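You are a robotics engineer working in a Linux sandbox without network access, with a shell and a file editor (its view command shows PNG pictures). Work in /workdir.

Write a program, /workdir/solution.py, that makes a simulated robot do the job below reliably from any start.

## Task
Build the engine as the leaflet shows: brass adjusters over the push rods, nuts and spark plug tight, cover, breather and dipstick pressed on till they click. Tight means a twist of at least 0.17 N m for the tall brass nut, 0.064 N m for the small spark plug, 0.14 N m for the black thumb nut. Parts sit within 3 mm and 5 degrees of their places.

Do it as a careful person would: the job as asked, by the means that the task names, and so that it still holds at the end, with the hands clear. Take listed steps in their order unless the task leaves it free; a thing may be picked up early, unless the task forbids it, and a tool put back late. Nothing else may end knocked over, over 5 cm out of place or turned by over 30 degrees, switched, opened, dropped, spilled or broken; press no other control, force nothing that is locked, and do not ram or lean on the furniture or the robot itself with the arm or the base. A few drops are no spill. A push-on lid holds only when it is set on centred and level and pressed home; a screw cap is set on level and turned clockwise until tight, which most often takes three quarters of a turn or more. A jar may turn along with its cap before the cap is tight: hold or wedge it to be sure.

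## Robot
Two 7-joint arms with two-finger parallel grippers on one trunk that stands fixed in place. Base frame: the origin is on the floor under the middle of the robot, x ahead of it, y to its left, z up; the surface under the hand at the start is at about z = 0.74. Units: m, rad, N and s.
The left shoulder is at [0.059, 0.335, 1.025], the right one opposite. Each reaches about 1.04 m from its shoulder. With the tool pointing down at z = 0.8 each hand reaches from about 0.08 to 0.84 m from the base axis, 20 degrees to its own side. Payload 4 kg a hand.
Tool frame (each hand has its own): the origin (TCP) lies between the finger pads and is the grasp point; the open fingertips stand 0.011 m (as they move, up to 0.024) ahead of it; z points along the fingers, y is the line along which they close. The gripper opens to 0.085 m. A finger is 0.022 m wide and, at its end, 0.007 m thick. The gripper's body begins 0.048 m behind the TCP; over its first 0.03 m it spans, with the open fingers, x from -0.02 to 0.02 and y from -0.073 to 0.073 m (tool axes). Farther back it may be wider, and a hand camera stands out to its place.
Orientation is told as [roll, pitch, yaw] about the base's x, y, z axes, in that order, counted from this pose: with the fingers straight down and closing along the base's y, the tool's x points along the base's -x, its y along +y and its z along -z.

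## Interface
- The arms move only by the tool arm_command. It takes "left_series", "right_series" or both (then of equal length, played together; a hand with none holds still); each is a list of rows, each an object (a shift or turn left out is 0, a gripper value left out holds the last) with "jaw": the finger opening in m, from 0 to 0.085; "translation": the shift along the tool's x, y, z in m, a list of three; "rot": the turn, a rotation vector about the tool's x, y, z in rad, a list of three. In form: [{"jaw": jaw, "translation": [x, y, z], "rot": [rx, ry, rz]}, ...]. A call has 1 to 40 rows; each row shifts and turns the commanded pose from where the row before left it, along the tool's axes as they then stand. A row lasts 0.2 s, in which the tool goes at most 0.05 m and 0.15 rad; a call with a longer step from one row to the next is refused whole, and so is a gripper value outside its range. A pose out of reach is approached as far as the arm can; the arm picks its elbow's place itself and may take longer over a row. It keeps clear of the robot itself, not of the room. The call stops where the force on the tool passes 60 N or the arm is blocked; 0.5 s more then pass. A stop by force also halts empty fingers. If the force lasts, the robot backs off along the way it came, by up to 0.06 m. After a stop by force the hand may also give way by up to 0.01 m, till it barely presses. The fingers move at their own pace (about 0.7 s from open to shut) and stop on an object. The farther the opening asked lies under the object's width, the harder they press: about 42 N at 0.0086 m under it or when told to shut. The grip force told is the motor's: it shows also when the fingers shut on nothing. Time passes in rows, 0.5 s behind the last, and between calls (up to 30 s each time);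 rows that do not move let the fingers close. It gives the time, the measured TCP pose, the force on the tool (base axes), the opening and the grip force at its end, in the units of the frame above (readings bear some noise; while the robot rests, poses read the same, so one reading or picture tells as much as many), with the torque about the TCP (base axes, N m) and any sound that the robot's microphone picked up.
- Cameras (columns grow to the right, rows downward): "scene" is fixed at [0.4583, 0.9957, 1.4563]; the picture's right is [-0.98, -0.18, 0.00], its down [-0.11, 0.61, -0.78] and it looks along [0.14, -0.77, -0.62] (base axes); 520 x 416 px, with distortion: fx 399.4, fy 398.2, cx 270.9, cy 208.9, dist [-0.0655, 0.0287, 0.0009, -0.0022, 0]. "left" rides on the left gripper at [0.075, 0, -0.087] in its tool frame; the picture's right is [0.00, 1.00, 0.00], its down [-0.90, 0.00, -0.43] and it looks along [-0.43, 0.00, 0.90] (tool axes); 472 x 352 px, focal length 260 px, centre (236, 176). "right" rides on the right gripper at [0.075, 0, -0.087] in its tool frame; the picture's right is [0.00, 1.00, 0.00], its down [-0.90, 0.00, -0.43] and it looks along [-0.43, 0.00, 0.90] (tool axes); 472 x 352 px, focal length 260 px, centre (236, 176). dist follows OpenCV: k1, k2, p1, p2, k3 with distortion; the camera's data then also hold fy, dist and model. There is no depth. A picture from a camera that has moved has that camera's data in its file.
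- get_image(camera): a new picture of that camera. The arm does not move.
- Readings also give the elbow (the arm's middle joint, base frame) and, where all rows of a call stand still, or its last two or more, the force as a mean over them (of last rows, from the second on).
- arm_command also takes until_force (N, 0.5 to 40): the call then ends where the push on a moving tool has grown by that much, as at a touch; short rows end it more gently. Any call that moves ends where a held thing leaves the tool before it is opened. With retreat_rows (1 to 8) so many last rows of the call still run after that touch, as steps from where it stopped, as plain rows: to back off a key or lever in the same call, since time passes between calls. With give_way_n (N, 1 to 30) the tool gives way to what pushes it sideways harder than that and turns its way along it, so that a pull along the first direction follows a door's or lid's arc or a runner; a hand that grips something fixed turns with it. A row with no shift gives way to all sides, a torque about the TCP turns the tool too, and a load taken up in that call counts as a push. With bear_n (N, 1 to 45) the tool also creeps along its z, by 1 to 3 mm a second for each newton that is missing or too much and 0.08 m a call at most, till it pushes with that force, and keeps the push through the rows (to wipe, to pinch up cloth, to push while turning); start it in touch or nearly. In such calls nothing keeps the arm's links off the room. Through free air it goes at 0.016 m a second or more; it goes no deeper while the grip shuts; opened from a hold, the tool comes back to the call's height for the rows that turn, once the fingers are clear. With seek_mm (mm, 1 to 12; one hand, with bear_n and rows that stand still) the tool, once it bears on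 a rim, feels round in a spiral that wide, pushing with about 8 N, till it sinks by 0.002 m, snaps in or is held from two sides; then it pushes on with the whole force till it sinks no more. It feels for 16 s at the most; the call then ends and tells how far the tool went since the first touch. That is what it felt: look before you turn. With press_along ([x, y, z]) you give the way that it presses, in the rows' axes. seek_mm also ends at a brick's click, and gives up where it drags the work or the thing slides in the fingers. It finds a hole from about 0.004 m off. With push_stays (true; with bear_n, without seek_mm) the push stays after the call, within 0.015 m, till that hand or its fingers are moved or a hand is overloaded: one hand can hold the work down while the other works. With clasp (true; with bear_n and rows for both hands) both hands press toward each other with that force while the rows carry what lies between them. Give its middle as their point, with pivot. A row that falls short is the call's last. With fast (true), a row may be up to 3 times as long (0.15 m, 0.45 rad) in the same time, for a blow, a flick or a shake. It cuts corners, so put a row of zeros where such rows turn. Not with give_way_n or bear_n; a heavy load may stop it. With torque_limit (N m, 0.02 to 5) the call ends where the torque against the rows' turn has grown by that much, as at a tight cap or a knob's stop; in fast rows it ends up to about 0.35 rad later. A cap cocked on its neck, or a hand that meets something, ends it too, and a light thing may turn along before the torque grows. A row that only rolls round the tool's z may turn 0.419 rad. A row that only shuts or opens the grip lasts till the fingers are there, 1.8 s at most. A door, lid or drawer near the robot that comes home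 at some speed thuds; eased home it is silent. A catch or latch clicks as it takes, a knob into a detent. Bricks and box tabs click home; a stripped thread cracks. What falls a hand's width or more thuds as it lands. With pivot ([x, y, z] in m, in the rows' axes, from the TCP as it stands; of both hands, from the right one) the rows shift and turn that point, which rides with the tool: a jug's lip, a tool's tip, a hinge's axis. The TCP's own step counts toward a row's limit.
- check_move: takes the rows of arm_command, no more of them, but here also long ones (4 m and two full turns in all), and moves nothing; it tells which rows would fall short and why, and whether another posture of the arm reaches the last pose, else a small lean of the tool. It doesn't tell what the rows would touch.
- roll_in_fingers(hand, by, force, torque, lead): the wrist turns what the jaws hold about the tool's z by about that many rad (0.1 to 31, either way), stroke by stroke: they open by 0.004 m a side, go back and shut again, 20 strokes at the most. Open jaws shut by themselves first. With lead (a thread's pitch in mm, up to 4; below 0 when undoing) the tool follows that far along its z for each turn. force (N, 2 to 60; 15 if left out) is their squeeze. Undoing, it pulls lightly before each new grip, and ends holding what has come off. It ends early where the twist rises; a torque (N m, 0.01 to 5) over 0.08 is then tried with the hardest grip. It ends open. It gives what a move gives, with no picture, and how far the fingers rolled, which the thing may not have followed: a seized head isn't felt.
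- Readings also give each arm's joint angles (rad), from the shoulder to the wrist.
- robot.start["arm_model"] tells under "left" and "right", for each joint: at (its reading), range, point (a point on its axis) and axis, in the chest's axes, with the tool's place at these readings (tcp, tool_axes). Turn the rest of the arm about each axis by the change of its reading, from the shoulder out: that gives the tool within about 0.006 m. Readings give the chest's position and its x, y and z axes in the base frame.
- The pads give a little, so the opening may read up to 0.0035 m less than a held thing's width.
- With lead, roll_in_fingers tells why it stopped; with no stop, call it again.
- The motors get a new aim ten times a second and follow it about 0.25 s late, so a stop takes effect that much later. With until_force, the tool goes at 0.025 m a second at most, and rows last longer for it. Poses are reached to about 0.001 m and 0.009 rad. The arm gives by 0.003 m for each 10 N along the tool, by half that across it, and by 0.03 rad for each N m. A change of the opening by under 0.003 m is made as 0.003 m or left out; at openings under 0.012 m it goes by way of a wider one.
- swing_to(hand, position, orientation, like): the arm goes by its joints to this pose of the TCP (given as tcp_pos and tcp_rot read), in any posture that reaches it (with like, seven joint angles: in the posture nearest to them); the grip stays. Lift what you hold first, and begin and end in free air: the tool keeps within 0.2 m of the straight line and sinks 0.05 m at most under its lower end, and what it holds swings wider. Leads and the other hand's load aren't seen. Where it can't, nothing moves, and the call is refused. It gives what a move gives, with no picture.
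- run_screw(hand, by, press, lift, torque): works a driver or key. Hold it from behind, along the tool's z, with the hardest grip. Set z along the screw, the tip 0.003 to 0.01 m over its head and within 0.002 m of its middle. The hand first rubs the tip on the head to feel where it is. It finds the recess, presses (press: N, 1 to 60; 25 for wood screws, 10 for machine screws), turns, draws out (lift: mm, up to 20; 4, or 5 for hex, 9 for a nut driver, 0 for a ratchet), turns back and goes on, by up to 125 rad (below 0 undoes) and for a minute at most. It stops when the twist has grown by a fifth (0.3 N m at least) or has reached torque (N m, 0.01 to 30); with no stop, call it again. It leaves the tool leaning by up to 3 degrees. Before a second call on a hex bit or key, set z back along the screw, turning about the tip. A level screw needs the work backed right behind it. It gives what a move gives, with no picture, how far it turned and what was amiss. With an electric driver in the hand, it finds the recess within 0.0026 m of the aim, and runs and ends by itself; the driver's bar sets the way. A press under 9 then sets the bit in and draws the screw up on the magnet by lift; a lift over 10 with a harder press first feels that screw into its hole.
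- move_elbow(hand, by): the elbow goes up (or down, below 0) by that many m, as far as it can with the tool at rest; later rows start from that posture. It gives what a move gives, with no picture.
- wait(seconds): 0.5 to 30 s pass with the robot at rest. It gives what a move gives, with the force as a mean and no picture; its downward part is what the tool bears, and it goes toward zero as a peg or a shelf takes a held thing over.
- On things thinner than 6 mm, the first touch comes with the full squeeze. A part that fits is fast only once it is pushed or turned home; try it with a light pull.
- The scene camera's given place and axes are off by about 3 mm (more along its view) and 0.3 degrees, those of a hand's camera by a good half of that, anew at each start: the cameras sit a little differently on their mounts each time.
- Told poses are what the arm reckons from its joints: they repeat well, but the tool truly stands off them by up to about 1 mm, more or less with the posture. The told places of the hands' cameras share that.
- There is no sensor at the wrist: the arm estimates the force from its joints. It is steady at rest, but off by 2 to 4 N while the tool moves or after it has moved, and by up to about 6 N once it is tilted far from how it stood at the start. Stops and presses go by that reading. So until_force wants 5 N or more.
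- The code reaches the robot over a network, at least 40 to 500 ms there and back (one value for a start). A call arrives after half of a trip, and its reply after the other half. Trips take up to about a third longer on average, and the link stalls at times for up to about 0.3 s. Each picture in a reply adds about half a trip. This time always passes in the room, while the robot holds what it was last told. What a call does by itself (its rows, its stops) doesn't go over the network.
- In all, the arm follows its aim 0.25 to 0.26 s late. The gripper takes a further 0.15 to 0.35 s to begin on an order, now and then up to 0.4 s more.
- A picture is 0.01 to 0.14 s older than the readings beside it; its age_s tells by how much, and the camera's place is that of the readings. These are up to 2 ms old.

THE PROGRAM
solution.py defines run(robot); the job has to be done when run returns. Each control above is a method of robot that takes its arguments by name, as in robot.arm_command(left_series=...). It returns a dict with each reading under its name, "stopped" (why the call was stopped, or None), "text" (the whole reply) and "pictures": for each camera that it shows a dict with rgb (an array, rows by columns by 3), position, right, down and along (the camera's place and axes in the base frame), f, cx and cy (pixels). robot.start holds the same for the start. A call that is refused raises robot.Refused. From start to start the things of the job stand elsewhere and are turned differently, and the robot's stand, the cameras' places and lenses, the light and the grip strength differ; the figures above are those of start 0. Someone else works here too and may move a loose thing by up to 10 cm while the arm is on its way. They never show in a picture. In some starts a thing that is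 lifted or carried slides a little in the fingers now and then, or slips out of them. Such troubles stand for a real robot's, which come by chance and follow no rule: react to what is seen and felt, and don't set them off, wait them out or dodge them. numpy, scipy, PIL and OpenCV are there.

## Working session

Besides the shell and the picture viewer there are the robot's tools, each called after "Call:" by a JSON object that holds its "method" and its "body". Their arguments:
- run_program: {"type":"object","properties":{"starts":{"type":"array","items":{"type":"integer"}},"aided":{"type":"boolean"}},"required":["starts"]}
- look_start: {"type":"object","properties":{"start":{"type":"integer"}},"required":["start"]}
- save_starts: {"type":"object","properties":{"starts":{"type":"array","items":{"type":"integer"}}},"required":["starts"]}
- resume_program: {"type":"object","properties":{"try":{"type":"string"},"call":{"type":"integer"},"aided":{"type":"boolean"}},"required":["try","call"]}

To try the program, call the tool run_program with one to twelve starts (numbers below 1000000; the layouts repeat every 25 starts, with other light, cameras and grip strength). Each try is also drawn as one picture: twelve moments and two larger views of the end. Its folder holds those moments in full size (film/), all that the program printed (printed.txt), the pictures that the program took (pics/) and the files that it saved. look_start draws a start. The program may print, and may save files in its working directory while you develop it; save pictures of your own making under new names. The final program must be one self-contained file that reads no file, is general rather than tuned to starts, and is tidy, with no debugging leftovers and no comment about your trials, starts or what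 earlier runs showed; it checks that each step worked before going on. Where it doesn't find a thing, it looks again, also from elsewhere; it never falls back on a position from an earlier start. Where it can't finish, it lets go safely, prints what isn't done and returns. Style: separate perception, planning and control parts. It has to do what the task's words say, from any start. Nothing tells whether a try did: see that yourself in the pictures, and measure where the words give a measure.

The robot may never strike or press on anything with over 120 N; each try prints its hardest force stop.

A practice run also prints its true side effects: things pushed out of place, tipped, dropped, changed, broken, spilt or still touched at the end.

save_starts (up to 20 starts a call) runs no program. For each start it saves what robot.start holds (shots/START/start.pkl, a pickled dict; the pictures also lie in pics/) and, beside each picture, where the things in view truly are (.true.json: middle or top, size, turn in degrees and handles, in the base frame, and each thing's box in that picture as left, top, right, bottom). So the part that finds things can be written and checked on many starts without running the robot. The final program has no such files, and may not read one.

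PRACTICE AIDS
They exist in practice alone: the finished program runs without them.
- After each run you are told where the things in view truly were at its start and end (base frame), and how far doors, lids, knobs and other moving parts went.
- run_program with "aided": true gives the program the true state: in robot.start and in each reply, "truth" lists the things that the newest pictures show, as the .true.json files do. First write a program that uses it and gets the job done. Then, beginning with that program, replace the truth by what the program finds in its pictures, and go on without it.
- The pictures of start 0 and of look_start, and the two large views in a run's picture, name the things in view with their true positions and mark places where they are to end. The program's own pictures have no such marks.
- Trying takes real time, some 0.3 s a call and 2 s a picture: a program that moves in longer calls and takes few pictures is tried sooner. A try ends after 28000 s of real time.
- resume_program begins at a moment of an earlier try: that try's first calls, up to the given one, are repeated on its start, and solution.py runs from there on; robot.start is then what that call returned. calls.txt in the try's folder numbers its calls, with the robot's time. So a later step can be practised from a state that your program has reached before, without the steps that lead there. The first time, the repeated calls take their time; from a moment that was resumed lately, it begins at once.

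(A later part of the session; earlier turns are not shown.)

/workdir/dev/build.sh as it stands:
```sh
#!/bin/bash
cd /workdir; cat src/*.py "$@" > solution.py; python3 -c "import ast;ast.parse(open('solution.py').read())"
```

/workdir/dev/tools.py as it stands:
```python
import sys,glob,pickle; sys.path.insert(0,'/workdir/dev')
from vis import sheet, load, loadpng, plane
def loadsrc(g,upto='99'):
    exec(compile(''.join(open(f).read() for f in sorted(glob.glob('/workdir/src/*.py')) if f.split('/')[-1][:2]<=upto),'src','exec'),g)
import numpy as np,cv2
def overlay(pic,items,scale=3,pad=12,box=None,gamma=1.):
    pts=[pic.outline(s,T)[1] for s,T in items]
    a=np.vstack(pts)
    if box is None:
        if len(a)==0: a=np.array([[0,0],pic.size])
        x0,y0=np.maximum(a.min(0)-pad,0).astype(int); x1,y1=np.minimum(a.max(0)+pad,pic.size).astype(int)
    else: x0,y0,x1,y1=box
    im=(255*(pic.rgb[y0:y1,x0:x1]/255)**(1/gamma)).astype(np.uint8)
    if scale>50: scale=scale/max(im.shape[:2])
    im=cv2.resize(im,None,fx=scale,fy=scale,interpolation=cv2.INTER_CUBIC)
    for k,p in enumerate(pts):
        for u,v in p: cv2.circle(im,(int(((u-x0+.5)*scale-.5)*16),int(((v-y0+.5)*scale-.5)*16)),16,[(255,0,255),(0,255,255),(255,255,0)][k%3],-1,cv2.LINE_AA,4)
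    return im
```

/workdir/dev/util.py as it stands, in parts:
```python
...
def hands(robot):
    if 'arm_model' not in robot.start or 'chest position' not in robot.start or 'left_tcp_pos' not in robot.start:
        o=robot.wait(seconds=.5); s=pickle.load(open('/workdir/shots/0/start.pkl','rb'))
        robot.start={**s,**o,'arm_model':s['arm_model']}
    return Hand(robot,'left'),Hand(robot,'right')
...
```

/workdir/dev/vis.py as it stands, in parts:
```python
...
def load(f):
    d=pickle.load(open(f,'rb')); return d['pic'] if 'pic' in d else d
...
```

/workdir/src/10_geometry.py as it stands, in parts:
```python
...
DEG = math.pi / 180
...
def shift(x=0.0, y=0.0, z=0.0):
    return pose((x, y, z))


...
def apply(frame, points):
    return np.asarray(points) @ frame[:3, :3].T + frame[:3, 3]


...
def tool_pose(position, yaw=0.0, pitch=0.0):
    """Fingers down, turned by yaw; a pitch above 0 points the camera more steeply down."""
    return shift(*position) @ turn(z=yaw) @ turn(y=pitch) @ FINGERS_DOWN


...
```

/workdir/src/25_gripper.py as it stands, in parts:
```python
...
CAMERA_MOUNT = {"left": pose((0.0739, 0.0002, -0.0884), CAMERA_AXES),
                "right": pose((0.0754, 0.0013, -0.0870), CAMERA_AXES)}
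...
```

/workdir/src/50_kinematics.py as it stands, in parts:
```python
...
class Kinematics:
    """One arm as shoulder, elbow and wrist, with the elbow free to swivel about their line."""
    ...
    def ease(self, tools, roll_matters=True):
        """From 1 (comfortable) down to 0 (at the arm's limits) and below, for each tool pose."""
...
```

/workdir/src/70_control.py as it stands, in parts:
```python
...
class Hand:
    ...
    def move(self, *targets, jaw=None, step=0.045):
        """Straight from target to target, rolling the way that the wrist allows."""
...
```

View /tmp/s.png

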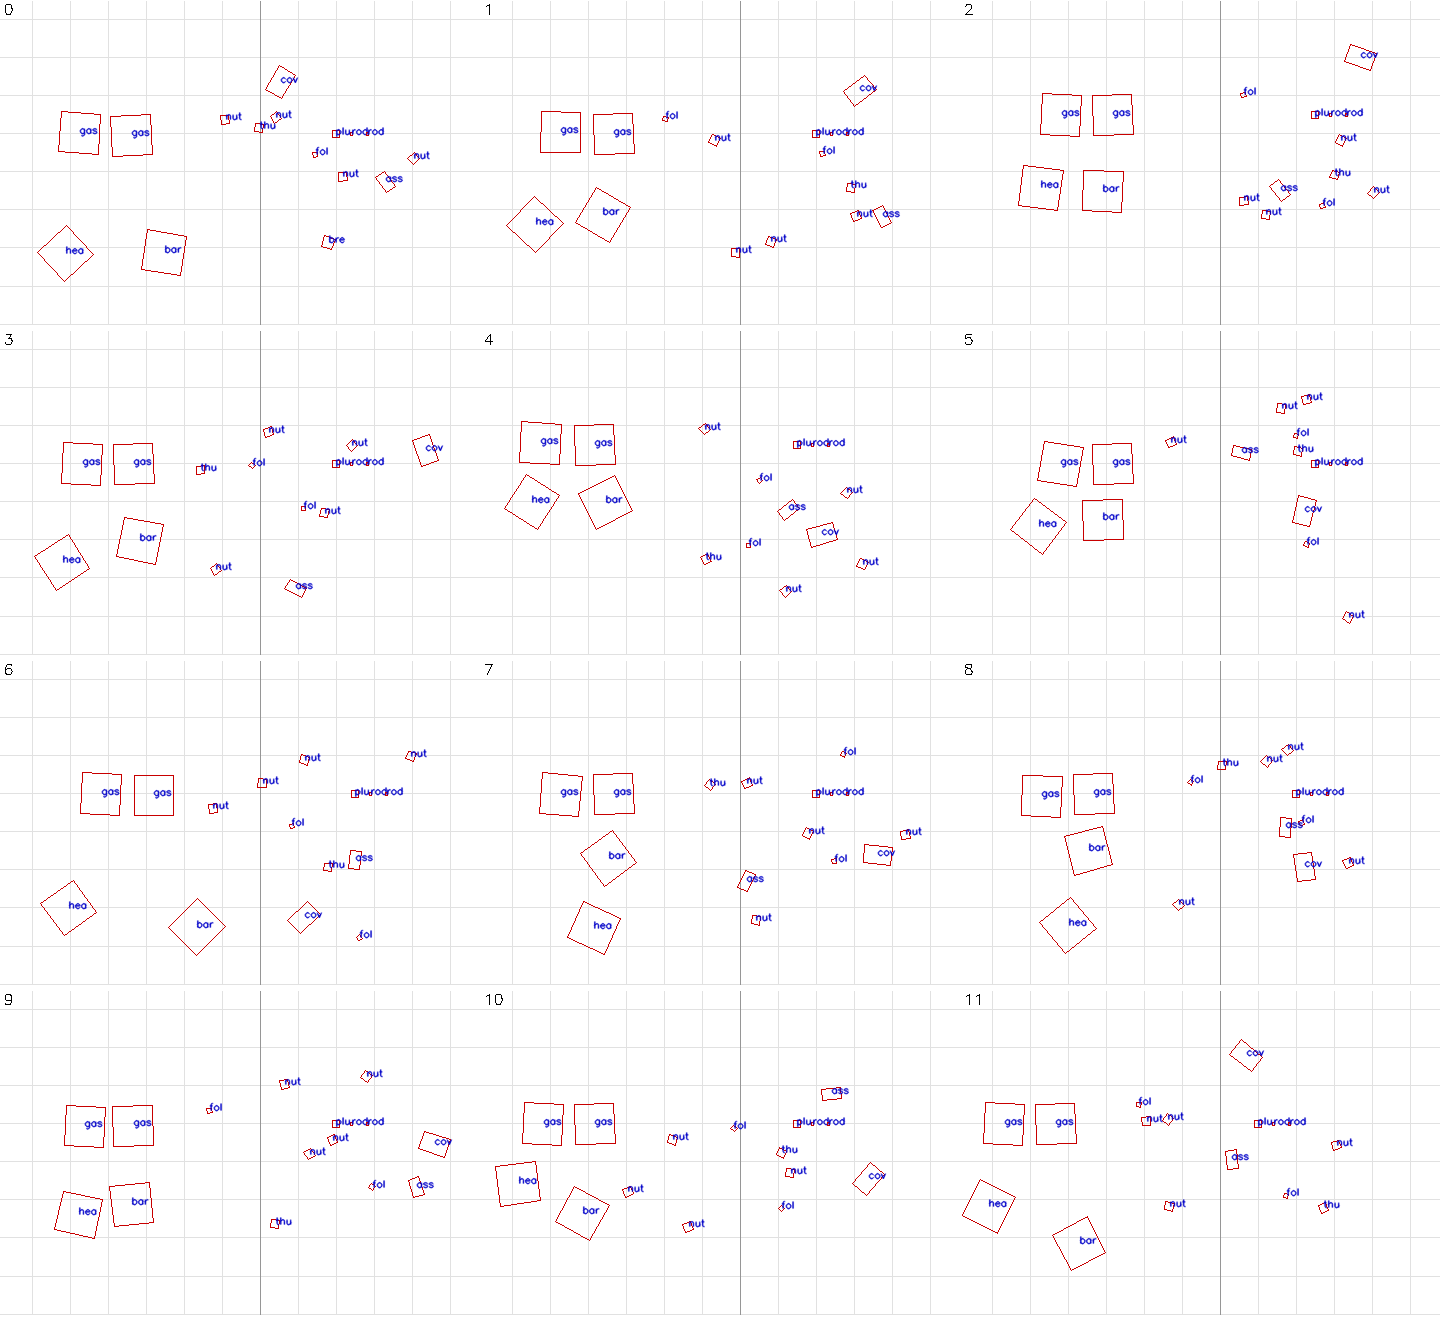

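```bash
cd /workdir && cat > /tmp/e.py <<'E'
import sys; sys.path.insert(0,'/workdir/dev')
from tools import *
loadsrc(globals())
np.set_printoptions(suppress=True,linewidth=200,precision=2)
for s in range(12):
    st=pickle.load(open(f'/workdir/shots/{s}/start.pkl','rb')); print(s,st['chest position'],st['chest axes'][0],st['left_tcp_pos'],st['right_tcp_pos'],st['left_tcp_rot'],st['pictures']['left']['f'],st['pictures']['left']['cx'],[k for k in st['pictures']['left'] if k not in ('rgb',)] if s==0 else '')
K={s:Kinematics(st,s) for s in('left','right')}
def viewpoint(side,target,distance,yaw,pitch):
    facing=tool_pose((0,0,0),yaw,pitch)
    return shift(*(np.array(target)-apply(facing@CAMERA_MOUNT[side],[0,0,distance])))@facing
for x in (.42,.72):
  for y in (-.4,-.15,.1,.35,.55):
    side='left' if y>0 else 'right'; sg=1 if y>0 else -1
    print(x,y,side,[K[side].ease([viewpoint(side,(x,y,.74),.40,sg*a*DEG,p*DEG) for a in (0,45,90,135,180)]) for p in (25,10)], viewpoint(side,(x,y,.74),.40,np.pi,25*DEG)[:3,3])
E
python /tmp/e.py
```

```text
0 [0.0, -0.0001, 1.0247] [1.0, -0.0002, 0.0] [0.4188, 0.1897, 1.1118] [0.428, -0.1689, 1.1533] [0.0, 0.0, 0.0] 260.3 236.0 ['position', 'right', 'down', 'along', 'f', 'cx', 'cy', 'age_s']
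1 [-0.0, -0.0, 1.0248] [1.0, -0.0002, 0.0] [0.4448, 0.1145, 1.1194] [0.4212, -0.1846, 1.1104] [0.002, 0.002, 0.0] 260.3 236.0 
2 [-0.0002, -0.0, 1.0248] [1.0, -0.0002, 0.0] [0.3555, 0.1222, 1.1544] [0.4585, -0.2923, 1.0971] [0.0, 0.002, -0.002] 260.3 236.0 
3 [0.0001, -0.0001, 1.0248] [1.0, -0.0002, 0.0] [0.4154, 0.1971, 1.106] [0.3287, -0.5495, 1.0738] [-0.002, -0.002, 0.0] 260.3 236.0 
4 [-0.0, -0.0001, 1.0247] [1.0, 0.0, 0.0] [0.4085, 0.211, 1.1653] [0.3578, -0.1159, 1.1493] [0.0, 0.0, 0.0] 260.3 236.0 
5 [-0.0001, 0.0001, 1.0249] [1.0, -0.0002, 0.0] [0.3651, 0.0899, 1.1665] [0.3792, -0.2606, 1.1325] [0.0, 0.0, 0.0] 260.3 236.0 
6 [-0.0, 0.0001, 1.0248] [1.0, -0.0002, 0.0] [0.4472, 0.1069, 1.068] [0.4421, -0.316, 1.0798] [0.0, 0.0, 0.0] 260.3 236.0 
7 [-0.0001, 0.0, 1.0248] [1.0, 0.0, 0.0] [0.4191, 0.1889, 1.1046] [0.4062, -0.2148, 1.1375] [0.0, 0.0, 0.0] 260.3 236.0 
8 [0.0001, -0.0001, 1.0249] [1.0, -0.0002, 0.0] [0.3663, 0.0865, 1.1509] [0.3855, -0.2513, 1.1312] [0.0, 0.0, 0.0] 260.3 236.0 
9 [-0.0, -0.0, 1.0247] [1.0, 0.0, 0.0] [0.4426, 0.124, 1.077] [0.4187, -0.3466, 1.1466] [0.0, 0.0, 0.0] 260.3 236.0 
10 [-0.0, -0.0, 1.0247] [1.0, -0.0002, 0.0] [0.4322, 0.1569, 1.1069] [0.421, -0.1845, 1.1539] [0.0, 0.0, 0.0] 260.3 236.0 
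11 [0.0001, -0.0, 1.0248] [1.0, -0.0002, 0.0] [0.4807, 0.2527, 1.0679] [0.3639, -0.0954, 1.1431] [0.0, 0.0, 0.0] 260.3 236.0 
0.42 -0.4 right [array([-0.45,  0.65,  1.  ,  1.  ,  0.86]), array([-0.43,  1.  ,  1.  ,  1.  ,  1.  ])] [ 0.39 -0.4   1.03]
0.42 -0.15 right [array([0.47, 1.  , 1.  , 1.  , 1.  ]), array([0.79, 1.  , 1.  , 1.  , 1.  ])] [ 0.39 -0.15  1.03]
0.42 0.1 left [array([0.63, 1.  , 1.  , 1.  , 1.  ]), array([0.98, 1.  , 1.  , 1.  , 1.  ])] [0.39 0.1  1.03]
0.42 0.35 left [array([-0.24,  0.84,  1.  ,  1.  ,  0.8 ]), array([-0.16,  1.  ,  1.  ,  1.  ,  1.  ])] [0.39 0.35 1.03]
0.42 0.55 left [array([-0.12,  0.13,  1.  ,  1.  ,  1.  ]), array([-0.02,  0.35,  1.  ,  1.  ,  1.  ])] [0.39 0.55 1.03]
0.72 -0.4 right [array([-3.56, -2.88, -0.65,  1.  ,  1.  ]), array([-0.63, -0.42, -0.08,  0.01,  0.04])] [ 0.69 -0.4   1.03]
0.72 -0.15 right [array([-3.95, -2.44,  0.23,  1.  ,  1.  ]), array([-0.68, -0.6 , -0.49, -0.43, -0.43])] [ 0.69 -0.15  1.03]
0.72 0.1 left [array([-4.19, -2.58,  0.12,  1.  ,  1.  ]), array([-0.98, -0.93, -0.86, -0.8 , -0.79])] [0.69 0.1  1.03]
0.72 0.35 left [array([-3.44, -2.62, -0.32,  1.  ,  1.  ]), array([-0.57, -0.08, -0.01,  0.06,  0.09])] [0.69 0.35 1.03]
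0.72 0.55 left [array([-4.13, -3.96, -2.11,  0.65,  1.  ]), array([-0.9 , -0.9 , -0.85, -0.77, -0.72])] [0.69 0.55 1.03]
```

```bash
cd /workdir && cat > dev/ex17.py <<'E'
def viewpoint(side,target,distance,yaw,pitch):
    facing=tool_pose((0,0,0),yaw,pitch)
    return shift(*(np.array(target)-apply(facing@CAMERA_MOUNT[side],[0,0,distance])))@facing
def run(robot):
    L,R=hands(robot); out=[]
    park={'left':tool_pose((.28,.6,1.1),150*DEG),'right':tool_pose((.28,-.6,1.1),-150*DEG)}
    L.move(park['left']); st(L,'park')
    for h,pts in ((R,[(.44,-.4),(.72,-.4),(.72,-.15),(.44,-.15)]),(L,[(.44,.5),(.70,.5),(.72,.3),(.72,.08),(.44,.08),(.44,.3)])):
        for x,y in pts:
            h.move(viewpoint(h.side,(x,y,.74),.40,np.pi,25*DEG)); o=robot.get_image(camera=h.side)
            out.append(dict(side=h.side,pic=o['pictures'][h.side],T=h.pose,w=h.opening,truth=o.get('truth'),elbow=h.elbow,joints=h.joints)); st(h)
        h.move(park[h.side]); st(h,'park')
    pickle.dump((robot.start,out),open('survey.pkl','wb'))
E
dev/build.sh dev/util.py dev/ex17.py
```

```text
(no output)
```

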